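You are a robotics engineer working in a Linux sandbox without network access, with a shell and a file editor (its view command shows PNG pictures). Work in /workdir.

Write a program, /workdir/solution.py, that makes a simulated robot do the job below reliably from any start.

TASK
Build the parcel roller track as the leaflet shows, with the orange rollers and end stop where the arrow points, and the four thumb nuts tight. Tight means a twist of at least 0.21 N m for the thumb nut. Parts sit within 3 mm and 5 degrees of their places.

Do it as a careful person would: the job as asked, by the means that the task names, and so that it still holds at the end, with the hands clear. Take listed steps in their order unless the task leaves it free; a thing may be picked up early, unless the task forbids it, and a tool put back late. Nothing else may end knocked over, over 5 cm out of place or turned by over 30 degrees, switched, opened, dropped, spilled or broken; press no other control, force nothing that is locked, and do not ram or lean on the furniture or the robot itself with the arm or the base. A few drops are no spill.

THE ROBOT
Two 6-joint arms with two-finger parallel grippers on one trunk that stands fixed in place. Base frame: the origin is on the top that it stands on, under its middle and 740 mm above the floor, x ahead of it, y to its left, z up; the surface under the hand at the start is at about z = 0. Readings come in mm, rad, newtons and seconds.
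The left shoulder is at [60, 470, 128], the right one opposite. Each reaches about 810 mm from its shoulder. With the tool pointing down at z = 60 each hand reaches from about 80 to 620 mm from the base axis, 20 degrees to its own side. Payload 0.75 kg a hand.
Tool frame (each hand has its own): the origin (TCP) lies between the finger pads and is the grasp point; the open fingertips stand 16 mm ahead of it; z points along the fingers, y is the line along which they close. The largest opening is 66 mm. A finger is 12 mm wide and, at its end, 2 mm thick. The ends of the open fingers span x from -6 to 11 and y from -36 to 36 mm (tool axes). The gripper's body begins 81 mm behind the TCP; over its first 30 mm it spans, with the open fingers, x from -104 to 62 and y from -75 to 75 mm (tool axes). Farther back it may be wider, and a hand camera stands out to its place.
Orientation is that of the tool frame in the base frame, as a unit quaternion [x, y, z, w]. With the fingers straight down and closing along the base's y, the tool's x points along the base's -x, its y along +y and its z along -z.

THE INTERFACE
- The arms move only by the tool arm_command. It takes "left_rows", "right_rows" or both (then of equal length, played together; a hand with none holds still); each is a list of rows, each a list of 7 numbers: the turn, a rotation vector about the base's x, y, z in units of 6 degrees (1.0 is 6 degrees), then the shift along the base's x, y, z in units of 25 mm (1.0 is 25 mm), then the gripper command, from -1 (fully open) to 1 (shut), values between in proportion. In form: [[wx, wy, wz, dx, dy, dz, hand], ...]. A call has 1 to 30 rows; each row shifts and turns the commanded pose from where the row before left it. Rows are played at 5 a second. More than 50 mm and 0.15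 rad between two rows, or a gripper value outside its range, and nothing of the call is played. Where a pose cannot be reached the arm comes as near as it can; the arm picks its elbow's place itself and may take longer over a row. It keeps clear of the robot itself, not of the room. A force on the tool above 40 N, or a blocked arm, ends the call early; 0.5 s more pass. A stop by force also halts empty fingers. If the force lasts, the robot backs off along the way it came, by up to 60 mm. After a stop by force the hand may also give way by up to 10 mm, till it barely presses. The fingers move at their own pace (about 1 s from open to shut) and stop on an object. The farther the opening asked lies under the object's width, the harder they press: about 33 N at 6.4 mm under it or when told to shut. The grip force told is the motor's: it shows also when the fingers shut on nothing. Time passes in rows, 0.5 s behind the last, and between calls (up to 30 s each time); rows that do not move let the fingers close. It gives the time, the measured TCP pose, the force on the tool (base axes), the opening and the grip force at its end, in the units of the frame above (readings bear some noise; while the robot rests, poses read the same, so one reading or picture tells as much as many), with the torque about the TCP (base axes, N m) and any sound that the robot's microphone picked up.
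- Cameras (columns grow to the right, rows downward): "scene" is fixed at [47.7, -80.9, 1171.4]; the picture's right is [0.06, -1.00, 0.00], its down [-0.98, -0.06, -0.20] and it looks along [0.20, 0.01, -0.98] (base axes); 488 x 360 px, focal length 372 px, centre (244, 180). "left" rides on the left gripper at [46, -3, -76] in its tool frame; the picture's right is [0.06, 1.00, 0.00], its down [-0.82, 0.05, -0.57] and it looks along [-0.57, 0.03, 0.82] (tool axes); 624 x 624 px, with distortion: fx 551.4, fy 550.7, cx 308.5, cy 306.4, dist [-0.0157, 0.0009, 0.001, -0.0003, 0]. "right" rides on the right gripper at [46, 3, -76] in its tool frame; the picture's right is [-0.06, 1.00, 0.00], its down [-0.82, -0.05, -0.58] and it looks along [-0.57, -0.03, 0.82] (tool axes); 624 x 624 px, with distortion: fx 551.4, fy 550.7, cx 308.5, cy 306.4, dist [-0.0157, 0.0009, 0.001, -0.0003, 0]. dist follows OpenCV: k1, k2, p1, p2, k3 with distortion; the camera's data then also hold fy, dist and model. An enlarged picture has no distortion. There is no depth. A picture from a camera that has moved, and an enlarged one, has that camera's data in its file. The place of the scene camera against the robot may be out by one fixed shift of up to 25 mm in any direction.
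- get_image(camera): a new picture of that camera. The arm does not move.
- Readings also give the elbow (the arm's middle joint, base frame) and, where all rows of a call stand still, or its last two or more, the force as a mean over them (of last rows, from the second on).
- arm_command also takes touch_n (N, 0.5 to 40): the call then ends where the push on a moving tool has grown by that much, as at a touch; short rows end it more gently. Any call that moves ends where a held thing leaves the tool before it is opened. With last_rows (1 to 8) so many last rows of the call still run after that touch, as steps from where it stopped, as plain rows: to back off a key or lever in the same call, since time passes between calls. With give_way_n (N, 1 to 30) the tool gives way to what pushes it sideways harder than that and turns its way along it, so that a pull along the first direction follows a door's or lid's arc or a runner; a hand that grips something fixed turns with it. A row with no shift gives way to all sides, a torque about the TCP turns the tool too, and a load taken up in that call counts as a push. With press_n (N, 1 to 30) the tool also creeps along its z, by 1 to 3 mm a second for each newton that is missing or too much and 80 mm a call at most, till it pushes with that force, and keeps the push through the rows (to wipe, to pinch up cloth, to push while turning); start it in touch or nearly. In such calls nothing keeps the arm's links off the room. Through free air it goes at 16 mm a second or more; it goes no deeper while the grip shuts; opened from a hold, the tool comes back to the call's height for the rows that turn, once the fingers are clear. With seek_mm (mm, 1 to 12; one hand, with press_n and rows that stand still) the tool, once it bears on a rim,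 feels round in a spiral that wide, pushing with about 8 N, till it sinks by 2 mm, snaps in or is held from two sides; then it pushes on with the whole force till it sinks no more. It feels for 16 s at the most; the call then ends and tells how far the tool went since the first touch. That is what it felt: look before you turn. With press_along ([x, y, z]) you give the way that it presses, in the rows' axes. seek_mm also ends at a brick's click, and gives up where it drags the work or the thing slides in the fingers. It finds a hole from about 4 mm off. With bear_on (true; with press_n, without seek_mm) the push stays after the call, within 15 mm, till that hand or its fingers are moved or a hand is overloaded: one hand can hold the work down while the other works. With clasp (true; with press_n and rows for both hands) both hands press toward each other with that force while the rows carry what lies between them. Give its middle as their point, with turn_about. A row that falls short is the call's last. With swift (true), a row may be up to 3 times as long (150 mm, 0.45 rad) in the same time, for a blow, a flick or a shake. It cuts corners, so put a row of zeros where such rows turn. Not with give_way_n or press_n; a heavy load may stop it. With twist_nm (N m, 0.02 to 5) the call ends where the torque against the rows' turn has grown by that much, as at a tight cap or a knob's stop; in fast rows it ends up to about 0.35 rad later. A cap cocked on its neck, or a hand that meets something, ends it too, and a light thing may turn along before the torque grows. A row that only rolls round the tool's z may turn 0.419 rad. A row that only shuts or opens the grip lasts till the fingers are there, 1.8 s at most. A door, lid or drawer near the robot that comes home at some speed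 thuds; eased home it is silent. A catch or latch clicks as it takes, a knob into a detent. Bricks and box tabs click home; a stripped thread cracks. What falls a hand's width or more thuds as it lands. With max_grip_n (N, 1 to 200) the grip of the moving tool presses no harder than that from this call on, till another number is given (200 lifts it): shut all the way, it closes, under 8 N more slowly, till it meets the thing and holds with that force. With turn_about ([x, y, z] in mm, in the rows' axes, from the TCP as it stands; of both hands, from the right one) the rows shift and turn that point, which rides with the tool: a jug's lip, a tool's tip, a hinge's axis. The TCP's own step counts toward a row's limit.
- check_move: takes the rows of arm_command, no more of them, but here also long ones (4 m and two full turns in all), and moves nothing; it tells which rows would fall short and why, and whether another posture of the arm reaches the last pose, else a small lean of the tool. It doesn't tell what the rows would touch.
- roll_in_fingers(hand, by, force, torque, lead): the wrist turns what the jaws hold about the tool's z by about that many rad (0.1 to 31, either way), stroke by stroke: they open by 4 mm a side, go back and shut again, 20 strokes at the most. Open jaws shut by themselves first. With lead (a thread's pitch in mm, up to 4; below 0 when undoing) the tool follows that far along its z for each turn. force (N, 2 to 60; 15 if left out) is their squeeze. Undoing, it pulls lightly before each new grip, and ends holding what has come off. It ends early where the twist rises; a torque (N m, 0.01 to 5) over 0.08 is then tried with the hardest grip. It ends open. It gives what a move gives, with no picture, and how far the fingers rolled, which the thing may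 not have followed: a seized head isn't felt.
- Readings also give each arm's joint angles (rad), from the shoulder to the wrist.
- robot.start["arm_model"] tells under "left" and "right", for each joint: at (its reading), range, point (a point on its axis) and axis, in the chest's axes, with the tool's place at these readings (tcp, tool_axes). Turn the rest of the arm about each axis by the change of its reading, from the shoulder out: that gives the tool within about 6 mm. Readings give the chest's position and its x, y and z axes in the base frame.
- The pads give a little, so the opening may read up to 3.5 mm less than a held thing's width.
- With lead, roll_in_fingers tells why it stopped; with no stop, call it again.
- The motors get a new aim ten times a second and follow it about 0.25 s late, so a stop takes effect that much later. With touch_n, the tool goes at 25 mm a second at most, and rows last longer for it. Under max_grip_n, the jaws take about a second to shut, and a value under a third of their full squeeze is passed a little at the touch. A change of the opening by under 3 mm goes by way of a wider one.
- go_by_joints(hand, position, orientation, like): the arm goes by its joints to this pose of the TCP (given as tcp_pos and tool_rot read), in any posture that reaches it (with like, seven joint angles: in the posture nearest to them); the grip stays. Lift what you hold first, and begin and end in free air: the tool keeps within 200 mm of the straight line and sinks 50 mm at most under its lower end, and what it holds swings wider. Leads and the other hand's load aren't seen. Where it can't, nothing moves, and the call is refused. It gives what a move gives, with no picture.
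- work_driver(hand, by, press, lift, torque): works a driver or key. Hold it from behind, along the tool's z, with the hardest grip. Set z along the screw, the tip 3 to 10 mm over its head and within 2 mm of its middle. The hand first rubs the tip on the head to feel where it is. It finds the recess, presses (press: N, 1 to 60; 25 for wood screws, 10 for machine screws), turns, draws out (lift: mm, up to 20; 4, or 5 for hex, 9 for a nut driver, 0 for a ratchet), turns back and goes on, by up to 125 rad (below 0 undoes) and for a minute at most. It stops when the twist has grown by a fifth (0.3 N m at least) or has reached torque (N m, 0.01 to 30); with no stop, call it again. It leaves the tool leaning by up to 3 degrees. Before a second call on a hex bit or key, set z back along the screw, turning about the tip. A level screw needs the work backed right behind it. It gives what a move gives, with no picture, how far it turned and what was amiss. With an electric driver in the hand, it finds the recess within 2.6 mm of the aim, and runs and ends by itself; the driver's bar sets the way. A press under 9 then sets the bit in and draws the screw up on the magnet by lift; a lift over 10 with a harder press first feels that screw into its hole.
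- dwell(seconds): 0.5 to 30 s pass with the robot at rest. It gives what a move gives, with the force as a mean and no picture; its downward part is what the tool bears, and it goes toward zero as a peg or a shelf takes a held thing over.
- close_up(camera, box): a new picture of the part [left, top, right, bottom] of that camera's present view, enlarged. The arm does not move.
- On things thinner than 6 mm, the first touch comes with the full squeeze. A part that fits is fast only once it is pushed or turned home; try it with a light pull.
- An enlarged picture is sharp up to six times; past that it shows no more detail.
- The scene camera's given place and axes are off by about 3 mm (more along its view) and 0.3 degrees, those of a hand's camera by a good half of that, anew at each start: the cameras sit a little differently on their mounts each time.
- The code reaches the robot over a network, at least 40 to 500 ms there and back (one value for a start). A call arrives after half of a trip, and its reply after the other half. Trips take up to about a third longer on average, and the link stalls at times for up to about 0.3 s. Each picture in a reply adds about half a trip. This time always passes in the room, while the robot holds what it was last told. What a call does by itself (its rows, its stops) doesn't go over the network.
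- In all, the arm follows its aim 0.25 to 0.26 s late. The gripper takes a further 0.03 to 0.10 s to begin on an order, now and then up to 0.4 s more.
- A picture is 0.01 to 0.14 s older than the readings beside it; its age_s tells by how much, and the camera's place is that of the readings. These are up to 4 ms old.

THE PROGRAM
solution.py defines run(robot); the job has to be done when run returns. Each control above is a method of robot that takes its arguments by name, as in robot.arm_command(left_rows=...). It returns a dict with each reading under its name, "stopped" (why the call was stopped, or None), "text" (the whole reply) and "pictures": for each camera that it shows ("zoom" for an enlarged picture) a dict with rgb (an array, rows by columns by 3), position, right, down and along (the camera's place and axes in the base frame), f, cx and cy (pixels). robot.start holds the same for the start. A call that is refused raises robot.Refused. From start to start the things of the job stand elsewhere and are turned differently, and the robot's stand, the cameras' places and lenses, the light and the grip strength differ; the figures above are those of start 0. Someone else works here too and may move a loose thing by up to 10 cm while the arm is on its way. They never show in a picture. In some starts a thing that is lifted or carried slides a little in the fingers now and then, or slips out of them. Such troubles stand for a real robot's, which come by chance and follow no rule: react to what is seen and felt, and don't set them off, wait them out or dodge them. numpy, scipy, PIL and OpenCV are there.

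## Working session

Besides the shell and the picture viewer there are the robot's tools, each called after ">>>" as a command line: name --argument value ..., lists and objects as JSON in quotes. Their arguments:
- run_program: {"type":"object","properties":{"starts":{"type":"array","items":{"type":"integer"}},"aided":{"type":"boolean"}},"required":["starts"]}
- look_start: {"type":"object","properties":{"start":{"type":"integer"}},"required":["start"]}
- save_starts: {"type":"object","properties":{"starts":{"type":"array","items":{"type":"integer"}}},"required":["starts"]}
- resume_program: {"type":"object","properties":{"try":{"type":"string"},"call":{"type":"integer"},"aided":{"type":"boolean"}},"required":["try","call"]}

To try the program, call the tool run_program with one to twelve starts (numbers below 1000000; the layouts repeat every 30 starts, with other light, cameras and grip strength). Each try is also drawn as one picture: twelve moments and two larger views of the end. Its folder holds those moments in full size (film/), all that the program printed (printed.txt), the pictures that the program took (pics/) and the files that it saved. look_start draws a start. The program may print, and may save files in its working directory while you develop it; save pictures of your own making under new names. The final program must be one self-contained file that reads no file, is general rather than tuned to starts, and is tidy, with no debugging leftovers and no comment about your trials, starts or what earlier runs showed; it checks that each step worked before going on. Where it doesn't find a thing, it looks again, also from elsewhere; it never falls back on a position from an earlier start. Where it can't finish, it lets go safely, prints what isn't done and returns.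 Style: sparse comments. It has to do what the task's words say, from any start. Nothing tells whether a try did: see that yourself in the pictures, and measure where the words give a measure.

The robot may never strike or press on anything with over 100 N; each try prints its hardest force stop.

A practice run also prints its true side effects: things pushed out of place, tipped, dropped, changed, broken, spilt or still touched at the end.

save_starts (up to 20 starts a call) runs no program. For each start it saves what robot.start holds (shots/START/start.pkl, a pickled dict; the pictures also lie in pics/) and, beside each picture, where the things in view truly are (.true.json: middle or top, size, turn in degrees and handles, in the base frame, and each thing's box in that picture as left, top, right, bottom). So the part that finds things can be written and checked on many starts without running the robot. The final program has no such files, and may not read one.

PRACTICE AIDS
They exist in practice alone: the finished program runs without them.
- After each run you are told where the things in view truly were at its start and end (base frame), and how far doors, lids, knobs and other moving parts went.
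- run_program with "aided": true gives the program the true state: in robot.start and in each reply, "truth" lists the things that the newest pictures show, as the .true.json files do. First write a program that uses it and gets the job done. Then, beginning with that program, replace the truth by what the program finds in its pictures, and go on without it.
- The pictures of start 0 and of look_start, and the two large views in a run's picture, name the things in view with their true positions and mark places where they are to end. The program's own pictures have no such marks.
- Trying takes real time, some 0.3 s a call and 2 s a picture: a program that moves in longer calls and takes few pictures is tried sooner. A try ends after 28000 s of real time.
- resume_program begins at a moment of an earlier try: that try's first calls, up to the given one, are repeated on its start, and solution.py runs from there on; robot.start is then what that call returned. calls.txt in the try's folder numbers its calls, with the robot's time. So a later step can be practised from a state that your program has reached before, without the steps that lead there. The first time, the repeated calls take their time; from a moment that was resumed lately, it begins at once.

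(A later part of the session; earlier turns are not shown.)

View /workdir/view/a.png

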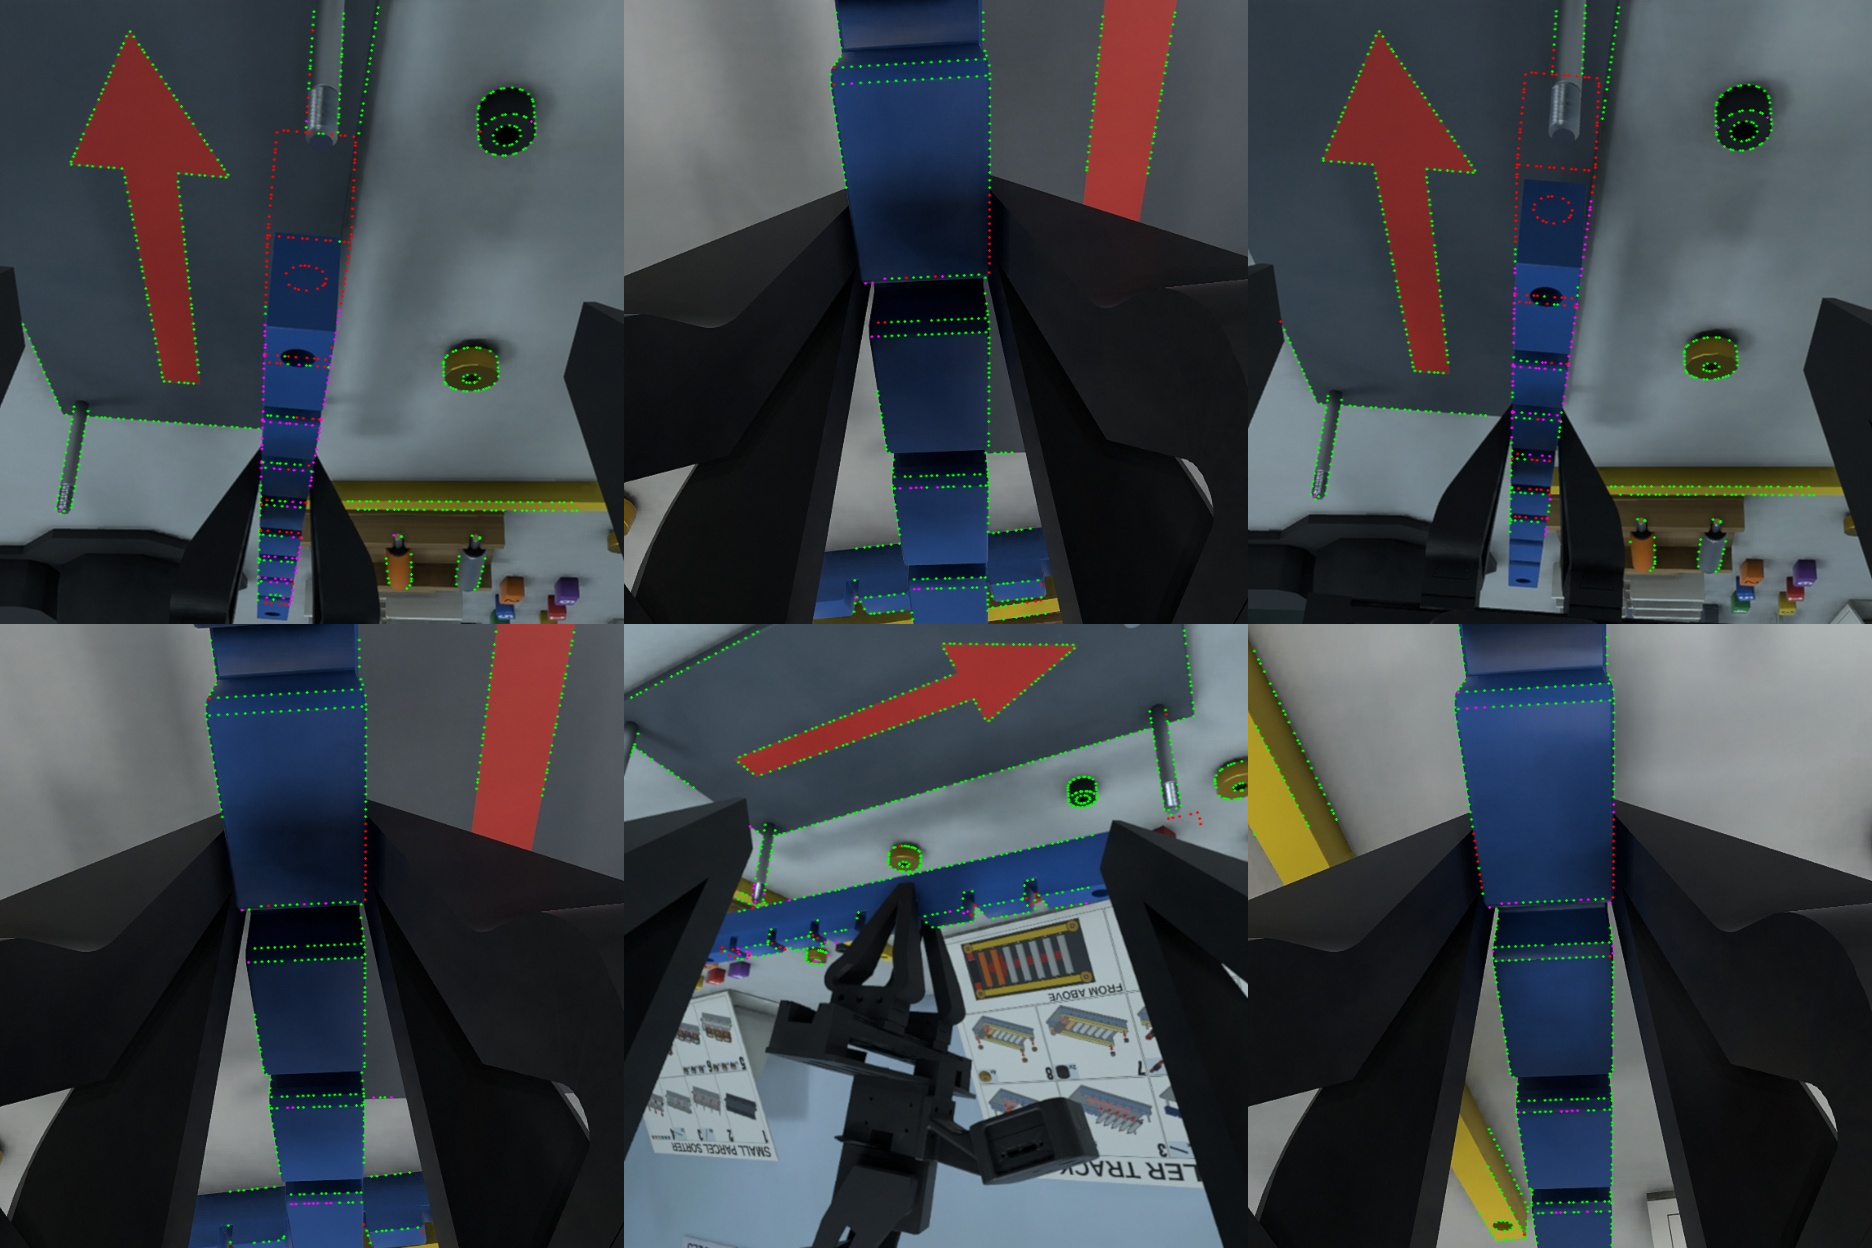

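```bash
cd /workdir; ls; ls src dev runs; wc -l src/*.py; cat src/a_base.py src/b_shapes.py
```

```text
dev
pics
runs
shots
solution.py
src
start0
view
dev:
008_start0.pkl
008_start19.pkl
008_start3.pkl
008_start8.pkl
__pycache__
e1.py
ex.py
f1.py
f2.py
g0.py
g1.py
g2.pkl
g2.py
g3.pkl
g3.py
g4.py
hook.py
k0.py
lib.py
mk.sh
mont.py
s1.py
s2.py
s3.py
s4.py
st.py
t1.py
t2.py
t3.py
t4.py
t5.py
t6.py
t7.py
v0.py

runs:
003_start0
004_start0
005_start0
006_start0
007_start0
008_start0
008_start19
008_start3
008_start8
009_start0
009_start1
009_start11
009_start13
009_start19
009_start23
009_start26
009_start28
009_start3
009_start6
010_start0
011_start0
012_start0

src:
a_base.py
b_shapes.py
c_view.py
d_arm.py
e_world.py
f_find.py
g_plan.py
h_rig.py
i_job.py
   92 src/a_base.py
  184 src/b_shapes.py
  187 src/c_view.py
  128 src/d_arm.py
  266 src/e_world.py
  142 src/f_find.py
  199 src/g_plan.py
  161 src/h_rig.py
  334 src/i_job.py
 1693 total
"""Builds the parcel roller track. Lengths are in mm, angles in rad."""
import os

os.environ.setdefault('OPENBLAS_NUM_THREADS', '1')

import cv2
import numpy as np
from scipy.linalg import block_diag
from scipy.optimize import linear_sum_assignment
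from scipy.spatial import ConvexHull
from scipy.spatial.transform import Rotation

cv2.setNumThreads(1)
PI = np.pi
DEG = PI / 180


# ---------------------------------------------------------------- poses

def pose(p=(0, 0, 0), R=None):
    T = np.eye(4)
    T[:3, 3] = p
    if R is not None:
        T[:3, :3] = R
    return T


def turn(axis, angle):
    """Rotation about x, y or z, or a stack of them."""
    i, j = {'x': (1, 2), 'y': (2, 0), 'z': (0, 1)}[axis]
    T = np.tile(np.eye(4), np.shape(angle) + (1, 1))
    T[..., i, i] = T[..., j, j] = np.cos(angle)
    T[..., j, i] = np.sin(angle)
    T[..., i, j] = -np.sin(angle)
    return T


def shift(x=0., y=0., z=0.):
    return pose((x, y, z))


def flat(x, y, z, yaw):
    return shift(x, y, z) @ turn('z', yaw)


def inv(T):
    return np.linalg.inv(T)


def exp6(x):
    return pose(x[:3], cv2.Rodrigues(np.array(x[3:], float))[0])


def log6(T):
    return np.r_[T[:3, 3], Rotation.from_matrix(T[:3, :3]).as_rotvec()]


def apply(T, X):
    return np.asarray(X, float) @ np.swapaxes(T[..., :3, :3], -1, -2) + (T[:3, 3] if T.ndim == 2 else T[..., None, :3, 3])


def adjoint(T):
    """Maps a small motion in the frame T to the same motion about the base's origin."""
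    R, A = T[:3, :3], np.zeros((6, 6))
    A[:3, :3] = A[3:, 3:] = R
    A[:3, 3:] = np.cross(T[:3, 3], R.T).T
    return A


def norm(v):
    return np.linalg.norm(v, axis=-1)


def unit(v):
    return v / np.maximum(norm(v), 1e-12)[..., None]


def wrap(a):
    return (a + PI) % (2 * PI) - PI


def yaw_of(T):
    return np.arctan2(T[1, 0], T[0, 0])


def between(A, B, t):
    """Poses on the straight way from A to B."""
    d = log6(inv(A) @ B)
    return np.array([A @ exp6(d * k) for k in t])


DOWN = turn('y', PI)


# ---------------------------------------------------------------- the kit

TABLE, GREY, RED, BLUE, YELLOW, BLACK, STEEL, ORANGE, WOOD, BRASS, ROBOT, HOLE = range(12)
CORNER, ROD, DECAL = range(3)
STUD_X, STUD_Y, STUD_TOP = 142., 60., 78.
NOTCHES = 36. * np.arange(-3, 4)
RACK_HEIGHT = 23.6
AXES = {'x': np.eye(3)[[1, 2, 0]], 'y': np.array([[1., 0, 0], [0, 0, 1], [0, -1, 0]]), 'z': np.eye(3)}


def circle(r, centre=(0, 0), n=32):
    a = np.arange(n) * 2 * PI / n
    return r * np.c_[np.cos(a), np.sin(a)] + centre


def rect(x0, x1, y0, y1):
    return np.array([[x0, y0], [x1, y0], [x1, y1], [x0, y1]], float)


def prism(poly, lo, hi, axis='z'):
    return np.array([[*p, z] for p in poly for z in (lo, hi)]) @ AXES[axis]


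class Shape:
    """Convex solids, which hide and block, and the edges that a camera sees."""

    def __init__(self, creases=True):
        self.solids, self.edges, self.boxes, self.rounding, self.creases = [], [], [], [], creases

    def solid(self, points, material, axis='z', radius=0.):
        planes = np.unique(ConvexHull(points).equations.round(5), axis=0)
        self.solids.append((planes[:, :3], -planes[:, 3], material))
        self.boxes.append([np.min(points, 0), np.max(points, 0)])
        self.rounding.append((AXES[axis], radius))
        return self

    def edge(self, a, b, n1, n2, material, kind, radius=0.):
        self.edges.append(np.r_[a, b, n1, n2, material, kind, radius])

    def outline(self, poly, lo, hi, material, radius, axis='z', sides=True, bottom=True):
        M = AXES[axis]
        d = unit(np.roll(poly, -1, 0) - poly)
        n = np.c_[d[:, 1], -d[:, 0], 0 * d[:, 0]] @ M
        for i, (a, b) in enumerate(zip(poly, np.roll(poly, -1, 0))):
            for z, face in [(hi, M[2])] + [(lo, -M[2])] * bottom:
                self.edge(np.r_[a, z] @ M, np.r_[b, z] @ M, n[i], face, material, CORNER, radius)
            if sides and d[i - 1, 0] * d[i, 1] > d[i - 1, 1] * d[i, 0]:
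                self.edge(np.r_[a, lo] @ M, np.r_[a, hi] @ M, n[i - 1], n[i], material, CORNER, radius)
        return self

    def box(self, x, y, height, material, radius, bottom=True):
        poly = rect(-x, x, -y, y)
        return self.solid(prism(poly, 0, height), material).outline(poly, 0, height, material, radius, bottom=bottom)

    def rod(self, r, lo, hi, material, radius, centre=(0, 0), axis='z'):
        M = AXES[axis]
        self.solid(prism(circle(1.02 * r, centre, 12), lo, hi, axis), material, axis, r)
        for a, b in (lo, hi), (hi, lo):
            self.edge(np.r_[centre, a] @ M, np.r_[centre, b] @ M, M[0], M[1], material, ROD, r)
        return self if radius is None else self.outline(circle(r, centre), lo, hi, material, radius, axis, sides=False)

    def stud(self, centre):
        rim = np.c_[circle(3, centre, 24), np.full(24, STUD_TOP)]
        for a, b in zip(rim, np.roll(rim, -1, 0)):
            self.edge(a, b, unit(np.cross(unit(b - a), [0, 0, 1]) + [0, 0, 1]), [0, 0, 1], STEEL, CORNER)
        return self.rod(4, 10, STUD_TOP - 1, STEEL, None, centre).solid(prism(circle(3.1, centre, 8), 70, STUD_TOP), STEEL)

    def decal(self, poly, z, material, up=1):
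        for a, b in zip(poly, np.roll(poly, -1, 0)):
            d = unit(b - a)
            self.edge(np.r_[a, z], np.r_[b, z], [0, 0, up], [d[1], -d[0], 0], material, DECAL)
        return self

    def holes(self, r, xs, top):
        for x in xs:
            self.decal(circle(r, (x, 0)), top, HOLE).decal(circle(r, (x, 0)), 0, HOLE, -1)
        return self

    def done(self):
        self.boxes = np.array(self.boxes)
        self.lo, self.hi = self.boxes[:, 0].min(0), self.boxes[:, 1].max(0)
        self.middle, self.size = (self.lo + self.hi) / 2, norm(self.hi - self.lo) / 2
        if self.edges:
            E = np.array(self.edges)
            length = norm(E[:, 3:6] - E[:, :3])
            n = np.maximum(1, length.round()).astype(int)
            t = np.concatenate([(np.arange(k) + .5) / k for k in n])[:, None]
            self.E, self.step = np.repeat(E, n, 0), np.repeat(length / n, n)
            self.X = self.E[:, :3] * (1 - t) + self.E[:, 3:6] * t
            self.tangent = unit(self.E[:, 3:6] - self.E[:, :3])
            self.rank = np.arange(len(t)) * 0.6180339887 % 1
            self.skin = self.X[self.rank < self.step / 12]
        return self

    def contour(self, k, eye):
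        """The edge points k seen from eye: place, outward direction, whether shown, whether an inner crease."""
        E, X = self.E[k], self.X[k]
        n1, n2, kind, r = E[:, 6:9], E[:, 9:12], E[:, 13:14], E[:, 14:]
        v = unit(eye - X)
        f1, f2 = (n1 * v).sum(1, keepdims=True), (n2 * v).sum(1, keepdims=True)
        crease = (kind == CORNER) & (f1 > 0) & (f2 > 0)
        out = unit(np.cross(self.tangent[k], v))
        side = (out * np.where(crease, n1 - n2, np.where(kind == DECAL, n2, n1 + n2))).sum(1, keepdims=True)
        out = np.where((side < 0) & (kind != ROD), -out, out)
        shown = (kind == ROD) | (f1 > .15 * (kind == DECAL)) | (kind == CORNER) & (f2 > 0)
        X = X - (kind == CORNER) * r * (n1 + n2) / (1 + (n1 * n2).sum(1, keepdims=True))
        shown &= ~crease | self.creases
        return X + r * np.where(crease, unit(n1 + n2), out), out, shown[:, 0], crease[:, 0]


def bed_shape():
    arrow = np.array([[-108.3, -10], [52.7, -10], [52.7, -29.7], [113.1, 0], [52.7, 29.7], [52.7, 10], [-108.3, 10]])
    s = Shape().box(160, 75, 10, GREY, .9, bottom=False).decal(arrow, 10.35, RED)
    s.solid(prism(arrow[[0, 1, 5, 6]], 1, 10.35), RED).solid(prism(arrow[2:5], 1, 10.35), RED)
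    for centre in rect(-STUD_X, STUD_X, -STUD_Y, STUD_Y):
        s.stud(centre)
    return s.done()


def rail_shape():
    w, c, floor = 3.5, 1.5, 19.7
    poly = [(-156, 0), (156, 0), (156, 30)]
    for x in NOTCHES[::-1]:
        poly += [(x + w + c, 30), (x + w, 30 - c), (x + w, floor), (x - w, floor), (x - w, 30 - c), (x - w - c, 30)]
    s = Shape().outline(np.array(poly + [(-156, 30)], float), -9, 9, BLUE, .55, 'y')
    s.solid(prism(rect(-156, 156, -9, 9), 0, floor), BLUE)
    for a, b in zip(np.r_[-156, NOTCHES + w], np.r_[NOTCHES - w, 156]):
        tooth = [(a, floor), (b, floor), (b, 30 - c), (b - c * (b < 156), 30), (a + c * (a > -156), 30), (a, 30 - c)]
        s.solid(prism(tooth, -9, 9, 'y'), BLUE)
    return s.holes(4.75, (-STUD_X, STUD_X), 30).done()


def roller_shape(material):
    s = Shape().rod(10, -46.2, 46.2, material, .5, axis='x').rod(9, -49.1, 49.1, BLACK, .3, axis='x')
    return s.rod(3, -66, 66, STEEL, .4, axis='x').done()


def block(x0, x1, y0, y1, z0, z1, material=ROBOT, shape=None):
    return (shape or Shape()).solid(prism(rect(x0, x1, y0, y1), z0, z1), material)


SHAPES = {
    'bed': bed_shape(),
    'rail': rail_shape(),
    'steel': roller_shape(STEEL),
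    'orange': roller_shape(ORANGE),
    'bar': Shape().box(156, 8, 16, YELLOW, .5).holes(4.75, (-STUD_X, STUD_X), 16).done(),
    'stop': Shape().box(74, 9, 12, RED, .5).box(30, 13, 24, BLACK, 3, bottom=False).holes(4.75, (-STUD_Y, STUD_Y), 12).done(),
    'spacer': Shape().rod(9.5, 0, 12, BLACK, .4).holes(4.65, [0], 12).done(),
    'nut': block(-7, 7, -7, 7, 0, 5, BRASS, Shape(creases=False)).rod(13.75, 4.7, 15, BRASS, .6).holes(4.3, [0], 15).done(),
}
COUNT = {'bed': 1, 'rail': 2, 'bar': 2, 'stop': 1, 'orange': 2, 'steel': 5, 'nut': 4, 'spacer': 2}
GOALS = {
    'rail': [shift(0, y, 10) for y in (-STUD_Y, STUD_Y)],
    'steel': [flat(x, 0, 32.7, PI / 2) for x in NOTCHES[:5]],
    'orange': [flat(x, 0, 32.7, PI / 2) for x in NOTCHES[5:]],
    'bar': [shift(0, y, 40) for y in (-STUD_Y, STUD_Y)],
    'stop': [flat(STUD_X, 0, 56, PI / 2)],
    'spacer': [shift(-STUD_X, y, 56) for y in (-STUD_Y, STUD_Y)],
    'nut': [shift(x, y, 68) for x, y in rect(-STUD_X, STUD_X, -STUD_Y, STUD_Y)],
}
ROLLERS, ROUND = ('steel', 'orange'), ('spacer', 'nut')
RACK = block(-66, 66, -29, 29, 0, 6, WOOD)
RACK = block(52, 62, -29, 29, 0, 27, WOOD, block(-62, -52, -29, 29, 0, 27, WOOD, RACK)).done()
MAST = block(-33, 33, -33, 33, 0, 700, shape=block(-48, 48, -48, 48, 0, 50)).done()
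FOOT = Shape().rod(112, 0, 40, ROBOT, None).rod(62, 0, 175, ROBOT, None).done()
LEAFLET = block(0, 150, -216, 216, 0, 320).done()

# A finger's cross-sections in the tool frame: z, x from, x to, inner y, outer y.
FINGER = np.array([[16, -3, 8, 0, 2], [-36, -22, 24, 3.8, 23.5], [-54, -29, 29, 5.3, 26.5], [-81, -21, 21, 7, 26.5]])
PALM = block(-30, 30, -77, 77, -125, -81, shape=block(-40, 40, -40, 40, -245, -125))
PALM = block(-128, -30, -26, 26, -142, -84, shape=block(30, 62, -12, 12, -92, -66, shape=PALM)).done()
LINK = block(-36, 36, -36, 36, 0, 300, shape=block(-60, 60, -50, 50, -55, 55)).done()


def finger_shape(side, grow=1.2):
    points = [[x, side * y, z + grow] for z, x0, x1, y0, y1 in FINGER
              for x in (x0 - grow, x1 + grow) for y in (y0 - grow / 2, y1 + grow)]
    return Shape().solid(np.array(points), ROBOT).done()


FINGERS = {side: finger_shape(side) for side in (-1, 1)}
```

```bash
cd /workdir; cat src/c_view.py src/d_arm.py
```

```text
# ---------------------------------------------------------------- pictures

# For each material, the ranges of log(red/green), log(blue/green) and brightness, with the table as white.
LOOK = np.float32([
    [-.12, .16, -.22, .12, .40, 1.5],
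    [-.20, .08, -.08, .20, .12, .72],
    [.60, 1.5, -.30, .20, .15, 1.1],
    [-.95, -.25, .35, 1.0, .08, .95],
    [.03, .36, -1.5, -.55, .20, 1.3],
    [-.20, .20, -.20, .20, .00, .36],
    [-.25, .30, -.45, .25, .22, 2.2],
    [.50, 1.1, -1.3, -.45, .20, 1.2],
    [.12, .42, -.58, -.22, .18, 1.1],
    [.15, .55, -1.5, -.55, .18, 1.3],
    [-.20, .20, -.20, .20, .00, .45],
    [-2., 2.0, -2.0, 2.0, .00, 2.0]])


def traits(colour):
    q = np.log(np.maximum(colour, 0) + np.float32(.04))
    return q[..., 0] - q[..., 1], q[..., 2] - q[..., 1], (colour[..., 0] + colour[..., 1] + colour[..., 2]) / 3


def likeness(seen, material, give=(.12, .12, .1)):
    B = LOOK[material]
    return np.exp(-.5 * sum((np.maximum(np.maximum(B[..., 2 * i] - t, t - B[..., 2 * i + 1]), 0) / give[i]) ** 2
                            for i, t in enumerate(seen)))


def cast(eye, rays, bodies):
    """Depth, material and body that each ray meets first."""
    depth = eye[2] / np.maximum(-rays[:, 2], 1e-6)
    material, who = np.zeros(len(rays), int), np.full(len(rays), -1)
    ahead = unit(rays)
    for i, (shape, T) in enumerate(bodies):
        c = apply(T, shape.middle) - eye
        k = np.flatnonzero(ahead @ c >= np.sqrt(c @ c - shape.size ** 2)) if norm(c) > shape.size else np.arange(len(rays))
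        o, d = (eye - T[:3, 3]) @ T[:3, :3], rays[k] @ T[:3, :3] + 1e-9
        t0, t1 = (shape.lo - o) / d, (shape.hi - o) / d
        inside = np.maximum(np.minimum(t0, t1).max(1), 0) < np.maximum(t0, t1).min(1)
        k, d = k[inside], d[inside]
        for normals, offsets, m in shape.solids if len(k) else ():
            slope = normals @ d.T + 1e-12
            t = (offsets - normals @ o)[:, None] / slope
            near, far = np.where(slope < 0, t, 0).max(0), np.where(slope > 0, t, 1e9).min(0)
            hit = (near > 0) & (near < far) & (near < depth[k])
            depth[k[hit]], material[k[hit]], who[k[hit]] = near[hit], m, i
    return depth, material, who


class View:
    def __init__(self, camera, picture):
        self.camera, self.rgb = camera, np.asarray(picture['rgb'], np.uint8)
        self.size = np.array(self.rgb.shape[1::-1])
        self.f = np.array([picture['f'], picture.get('fy') or picture['f']], float)
        self.c = np.array([picture['cx'], picture['cy']]) - .5
        self.k = np.zeros(5) if picture.get('dist') is None else np.array(picture['dist'], float)
        U, _, V = np.linalg.svd(np.c_[picture['right'], picture['down'], picture['along']])
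        self.given = pose(picture['position'], U @ V)

    def pixels(self, Xc):
        x = Xc[..., :2] / np.maximum(Xc[..., 2:], 1e-3)
        r2, p = np.minimum((x * x).sum(-1, keepdims=True), 4), self.k[[3, 2]]
        return (x * (1 + r2 * (self.k[0] + r2 * self.k[1]) + 2 * (x @ p)[..., None]) + r2 * p) * self.f + self.c

    def rays(self, u):
        x = np.c_[(u - self.c) / self.f, np.ones(len(u))]
        for _ in range(2):
            x[:, :2] += (u - self.pixels(x)) / self.f
        return x

    def within(self, u, margin=4):
        return ((u >= margin) & (u <= self.size - 1 - margin)).all(-1)

    def balance(self, Tc, bodies, white):
        """Scales the colours so that the table is white; gives the table's colour."""
        u = np.stack(np.meshgrid(*[np.linspace(3, n - 4, 36).astype(int) for n in self.size]), -1).reshape(-1, 2)
        rays = self.rays(u) @ Tc[:3, :3].T
        depth, _, who = cast(Tc[:3, 3], rays, bodies)
        X = Tc[:3, 3] + rays * depth[:, None]
        colour = self.rgb[u[:, 1], u[:, 0]] + 1.
        tinted = colour / (white if white is not None else colour.mean())
        plain = (who < 0) & (abs(X[:, 0] - 280) < 280) & (abs(X[:, 1]) < 560) & (colour.min(1) > 12)
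        plain &= np.ptp(tinted, axis=1) < (.35 if white is None else .18) * tinted.mean(1)
        if white is not None:
            plain &= tinted.mean(1) > .68
        if plain.sum() > 60 or white is None:
            colour = colour[plain if plain.any() else ...]
            level = colour.sum(1)
            white = np.median(colour[(level >= np.percentile(level, 55)) & (level <= np.percentile(level, 92))], 0)
        self.image = (self.rgb / white).astype(np.float32)
        return white

    def samples(self, Tc, bodies, wanted, gap=7):
        """Points on those edges of the wanted bodies that this picture should show."""
        found = [np.zeros((0, 12))]
        for i in wanted:
            shape, T = bodies[i]
            M = inv(Tc) @ T
            centre = apply(M, shape.middle)
            reach = shape.size * self.f[0] / max(centre[2] - shape.size, 1)
            if centre[2] < -shape.size or centre[2] > shape.size and not self.within(self.pixels(centre), -1.5 * reach):
                continue
            spacing = np.clip(shape.size * self.f[0] / max(centre[2], 20) / 8, 2, gap)
            k = np.flatnonzero(shape.rank < self.f[0] / np.maximum(apply(M, shape.X)[:, 2], 20) * shape.step / spacing)
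            X, out, shown, crease = shape.contour(k, inv(M)[:3, 3])
            Xc = apply(M, X)
            u = self.pixels(Xc)
            along = 10 * (self.pixels(apply(M, X + .1 * shape.tangent[k])) - u)
            n = unit(along[:, ::-1] * [1, -1])
            n *= np.sign(((self.pixels(apply(M, X + .1 * out)) - u) * n).sum(1, keepdims=True))
            keep = shown & (Xc[:, 2] > 20) & self.within(u) & (shape.rank[k] < norm(along) * shape.step[k] / spacing)
            found.append(np.c_[np.full(len(k), i), X, u, n, Xc[:, 2], crease, shape.E[k, 12:14]][keep])
        A = np.vstack(found)
        body, u, n, z, material, kind = A[:, 0], A[:, 4:6], A[:, 6:8], A[:, 8], A[:, 10], A[:, 11]
        off = n * np.maximum(2.5, .6 * self.f[0] / z)[:, None]
        depth, met, who = (a.reshape(3, -1) for a in
                           cast(Tc[:3, 3], self.rays(np.vstack([u - off, u + off, u])) @ Tc[:3, :3].T, bodies))
        keep = (who[0] == body) & ((met[0] == material) | (kind == DECAL)) & ((met[1] == material) == (A[:, 9] > 0))
        keep &= (depth[2] > z - np.where(kind == ROD, 12, 4)) & ((depth[1] > z - 3) | (who[1] == body))
        S = dict(body=body.astype(int), X=A[:, 1:4], u=u, n=n, z=z, inner=material.astype(int), outer=met[1])
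        return {name: a[keep] for name, a in S.items()}

    def match(self, S, u, reach):
        """Looks across each sample for its edge, up to reach pixels from u; gives the offsets and how well they fit."""
        R = int(np.ceil(reach.max()))
        k = np.arange(-R - 3, R + 4, dtype=np.float32)
        u, n = np.float32(u), np.float32(S['n'])
        P = sum(cv2.remap(self.image, u[:, :1] + n[:, :1] * k + a * n[:, 1:], u[:, 1:] + n[:, 1:] * k - a * n[:, :1],
                          cv2.INTER_LINEAR, borderMode=cv2.BORDER_REPLICATE) for a in (-1.2, 0, 1.2)) / 3
        slope = np.sqrt(((P[:, 2:] - P[:, :-2]) ** 2).sum(2)) / 2
        before, g, after = slope[:, 1:-3], slope[:, 2:-2], slope[:, 3:-1]
        i, j = np.nonzero((g >= before) & (g > after) & (g > .012) & (abs(k[3:-3]) <= reach[:, None] + .5))
        inner, outer, beyond = S['inner'][i], S['outer'][i], traits(P[i, j + 6])
        fits = likeness(beyond, outer)
        distinct = (inner != outer) & (inner != STEEL) & (inner != HOLE) & (outer != STEEL)
        fits = np.where(distinct, np.maximum(fits, .3) * (1.05 - likeness(beyond, inner) * (1 - fits)),
                        np.maximum(fits, .3 * (inner == STEEL)))
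        fits *= likeness(traits(P[i, j]), inner) * g[i, j] / (g[i, j] + .04)
        score = np.zeros(g.shape)
        score[i, j] = fits * np.exp(-.6 * (k[3:-3][j] / reach[i]) ** 2)
        i, j = np.arange(len(g)), score.argmax(1)
        a, b, c = before[i, j], g[i, j], after[i, j]
        return j - R + np.clip(.5 * (a - c) / np.minimum(a - 2 * b + c, -1e-6), -.5, .5), score[i, j] * (score[i, j] > .08)

    def best_shift(self, sets, reach):
        """Of several sets of samples, the one that a shift of up to reach pixels lays best on the picture."""
        step = int(np.clip(reach // 16, 2, 6))
        R = int(reach // step) + 1
        small = traits(cv2.resize(self.image, None, fx=1 / step, fy=1 / step, interpolation=cv2.INTER_AREA))
        maps = [np.pad(likeness(small, m), R + 4, constant_values=.3) for m in range(HOLE)]
        best = (-1, 0, np.zeros(2))
        for index, S in enumerate(sets):
            k = np.flatnonzero((S['inner'] != S['outer']) & (S['inner'] != HOLE))
            k = k[::len(k) // 300 + 1]
            a, b = ((S['u'][k] + s * (step + 1) * S['n'][k] + .5) // step + 4 for s in (-1, 1))
            total = np.zeros((2 * R + 1,) * 2)
            for (x, y), (p, q), m in zip(a.astype(int), b.astype(int), S['inner'][k]):
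                total += maps[m][y:y + 2 * R + 1, x:x + 2 * R + 1] * (1 - maps[m][q:q + 2 * R + 1, p:p + 2 * R + 1])
            total /= len(k) + 10
            if total.max() > best[0]:
                best = (total.max(), index, (np.array(np.unravel_index(total.argmax(), total.shape))[::-1] - R) * step)
        return best

    def from_above(self, Tc, xs, ys, z):
        """The picture laid on the level plane at height z, and where it covers that plane."""
        M = inv(Tc).astype(np.float32)
        Xc = np.float32(xs)[:, None, None] * M[:3, 0] + np.float32(ys)[None, :, None] * M[:3, 1] + (z * M[:3, 2] + M[:3, 3])
        u = self.pixels(Xc).astype(np.float32)
        return cv2.remap(self.image, u, None, cv2.INTER_LINEAR), self.within(u, 1) & (Xc[..., 2] > 30)


def stitch(whole, tiles):
    """One large picture from enlarged parts of a fixed camera's view."""
    views = [View('scene', t) for t in tiles]
    f = views[0].f[0]
    corners = np.array([[(-v.c * f / v.f), ((v.size - v.c) * f / v.f)] for v in views])
    centre, size = -corners[:, 0].min(0), np.ptp(corners.reshape(-1, 2), axis=0).astype(int)
    rgb = np.zeros((size[1], size[0], 3), np.uint8)
    for v in [View('scene', whole)] + views:
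        s = f / v.f[0]
        M = np.c_[s * np.eye(2), centre - s * v.c]
        cover = cv2.warpAffine(np.full(v.rgb.shape[:2], 255, np.uint8), M, tuple(size)) == 255
        rgb[cover] = cv2.warpAffine(v.rgb, M, tuple(size), flags=cv2.INTER_CUBIC, borderMode=cv2.BORDER_REPLICATE)[cover]
    return View('scene', dict(whole, rgb=rgb, f=f, fy=f, dist=None, cx=centre[0] + .5, cy=centre[1] + .5))


# ---------------------------------------------------------------- the arms

JOINTS = [0, 1, 3, 4, 5, 6]
# What is learnt about an arm, in groups of six: its joints' zeros, its foot, its sag, its camera's mount, and the rest.
ZERO, BASE, SAG, MOUNT, REST = (slice(6 * i, 6 * i + 6) for i in range(5))
ARM_DOUBT = np.r_[.03, .02, .025, .06, .05, .05, 2, 2, 2, .005, .005, .005, 0, .0006, .003, .008, .008, 0,
                  1.5, 1.5, 1.5, .004, .004, .004, .3, .3, .3, .001, .001, .001]
WEIGHTS = np.array([1., .9, .9]) * 9.81e-3


def finger_points():
    z = 16 - np.array([0, 3, 7, 11, 16, 22, 29, 37, 46, 56, 70, 85])
    x0, x1, y0, y1 = (np.interp(-z, -FINGER[:, 0], FINGER[:, i]) for i in range(1, 5))
    rim = [np.c_[x0 + (x1 - x0) * t, y, z] for y, n in ((y0, 3), (y1, 5)) for t in np.linspace(0, 1, n)]
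    return np.vstack(rim)


FINGER_POINTS = finger_points()
PALM_BALLS = np.array([[0, y, -108, 35] for y in (-56, -19, 19, 56)] + [
    [-55, 0, -113, 35], [-96, 0, -113, 37], [46, 0, -80, 19], [0, 0, -155, 48], [0, 0, -205, 50]], float)


class Arm:
    def __init__(self, name, start):
        self.name, self.side = name, 1 if name == 'left' else -1
        model = start['arm_model'][name]
        point = np.array(model['point'], float)
        self.shoulder = point[1] + np.round(start['chest position'])
        self.lengths = norm(point[3] - point[1]), norm(point[5] - point[3]), norm(model['tcp'] - point[5])
        self.bend = model['at'][3] - np.arccos(unit(point[3] - point[1]) @ unit(point[5] - point[3]))
        self.sign = np.where([1, 0, 0, 1, 0, 1], np.round(model['axis'][0][2]), 1)
        self.limits = np.array(model['range'])[JOINTS].T + [[.06], [-.06]]
        self.limits[0, [2, 3, 4]] = self.bend + .48, -1.6, .3
        self.limits[1, 3] = 1.6
        self.x = np.zeros(30)
        self.read(start)
        self.mount = inv(self.frames(self.a)[-1]) @ View(name, start['pictures'][name]).given
        self.squeeze, self.held, self.last_seen = -1., None, self.a
        self.resume()

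    def resume(self):
        """Counts further commands from where the arm is now."""
        self.command, self.bias, self.friction = self.frames(self.a)[-1], np.zeros(6), np.zeros(6)

    def read(self, reply):
        """Joint angles that fit both the joint readings and the finer reading of the TCP."""
        a = np.array(reply[self.name + '_joint angles'])[JOINTS] * self.sign
        F = self.frames(a)
        T = pose(reply[self.name + '_tcp_pos'], Rotation.from_quat(reply[self.name + '_tool_rot']).as_matrix())
        w = 1 / np.array([.1, .1, .1, .001, .001, .001])
        J = inv(adjoint(F[-1])) @ self.twists(F) * w[:, None]
        self.a = a + np.linalg.solve(J.T @ J + np.eye(6) / .0007 ** 2, J.T @ (w * log6(inv(F[-1]) @ T)))
        self.width = reply[self.name + '_grip_width']
        self.force = np.array(reply[self.name + '_force'])

    def frames(self, a):
        """The frames after the six joints, and the tool's, as the robot reckons them."""
        a = np.moveaxis(np.asarray(a), -1, 0)
        steps = [turn('y', a[1] + self.bend), shift(z=self.lengths[0]) @ turn('y', a[2] - self.bend),
                 shift(z=self.lengths[1]) @ turn('z', a[3]), turn('y', a[4]), turn('z', a[5]), shift(z=self.lengths[2])]
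        F = [pose(self.shoulder) @ turn('z', a[0])]
        for step in steps:
            F.append(F[-1] @ step)
        return F

    def twists(self, F):
        axes = np.array([T[:3, i] for T, i in zip(F, (2, 1, 1, 2, 1, 2))])
        return np.c_[np.cross([T[:3, 3] for T in F[:6]], axes), axes].T

    def angles(self, T):
        upper, fore, hand = self.lengths
        w = T[..., :3, 3] - hand * T[..., :3, 2] - self.shoulder
        swing = np.arctan2(w[..., 1], w[..., 0])
        elbow = np.arccos(np.clip(((w * w).sum(-1) - upper ** 2 - fore ** 2) / (2 * upper * fore), -1, np.cos(.36)))
        lean = np.arctan2(norm(w[..., :2]), w[..., 2]) - np.arctan2(fore * np.sin(elbow), upper + fore * np.cos(elbow))
        M = turn('y', -lean - elbow) @ turn('z', -swing) @ T
        return np.stack([swing, lean - self.bend, elbow + self.bend, np.arctan2(M[..., 1, 2], M[..., 0, 2]),
                         np.arccos(np.clip(M[..., 2, 2], -1, 1)), np.arctan2(M[..., 2, 1], -M[..., 2, 0])], -1)

    def loads(self, a):
        """Roughly, gravity's torque on each joint."""
        F = self.frames(a)
        p = [T[..., :3, 3] for T in F]
        masses = np.stack([(p[1] + p[2]) / 2, (p[2] + p[3]) / 2, .6 * p[3] + .4 * p[6]], -2)
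        torque = []
        for i, (axis, first) in enumerate(zip((2, 1, 1, 2, 1, 2), (0, 0, 1, 2, 2, 2))):
            r = WEIGHTS[first:] @ (masses[..., first:, :] - p[i][..., None, :])
            torque.append(r[..., 0] * F[i][..., 1, axis] - r[..., 1] * F[i][..., 0, axis])
        return np.stack(torque, -1)

    def base(self):
        return pose(self.shoulder) @ exp6(self.x[BASE]) @ pose(-self.shoulder)

    def true_frames(self, a):
        B = self.base()
        F = [B @ T for T in self.frames(a + self.x[ZERO] + self.x[SAG] * self.loads(a))]
        return F[:-1] + [F[-1] @ exp6(self.x[REST])]

    def tool(self, a=None):
        """Where the tool truly is at these readings."""
        return self.true_frames(self.a if a is None else a)[-1]

    def solve(self, T):
        """The readings at which the tool is truly at T."""
        a = self.angles(inv(self.base()) @ T @ inv(exp6(self.x[REST]))) - self.x[ZERO]
        return a - self.x[SAG] * self.loads(a)

    def aside(self, swing, radius, height):
        """A posture with the hand high up, swung out to the arm's own side."""
        return self.angles(pose(self.shoulder * [1, 1, 0]) @ turn('z', self.side * swing) @ shift(radius, 0, height) @ DOWN)

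    def room(self, a):
        """How far the joints are from their limits."""
        return np.minimum(a - self.limits[0], self.limits[1] - a).min(-1)

    def bodies(self, a=None):
        F = self.true_frames(self.a if a is None else a)
        fingers = [(FINGERS[s], F[6] @ shift(y=s * self.width / 2)) for s in FINGERS]
        return fingers + [(PALM, F[6]), (LINK, F[1]), (LINK, F[2]), (FOOT, pose(self.shoulder * [1, 1, 0]))]

    def balls(self, a):
        """Centres and radii of balls that cover the arm down to the palm."""
        F = self.true_frames(a)
        along = np.outer([0, 75, 150, 225], [0, 0, 1])
        centres = np.concatenate([apply(F[6], PALM_BALLS[:, :3]), apply(F[2], along), apply(F[1], along[3:])], -2)
        return centres, np.r_[PALM_BALLS[:, 3], 66, 46, 46, 46, 46]
```

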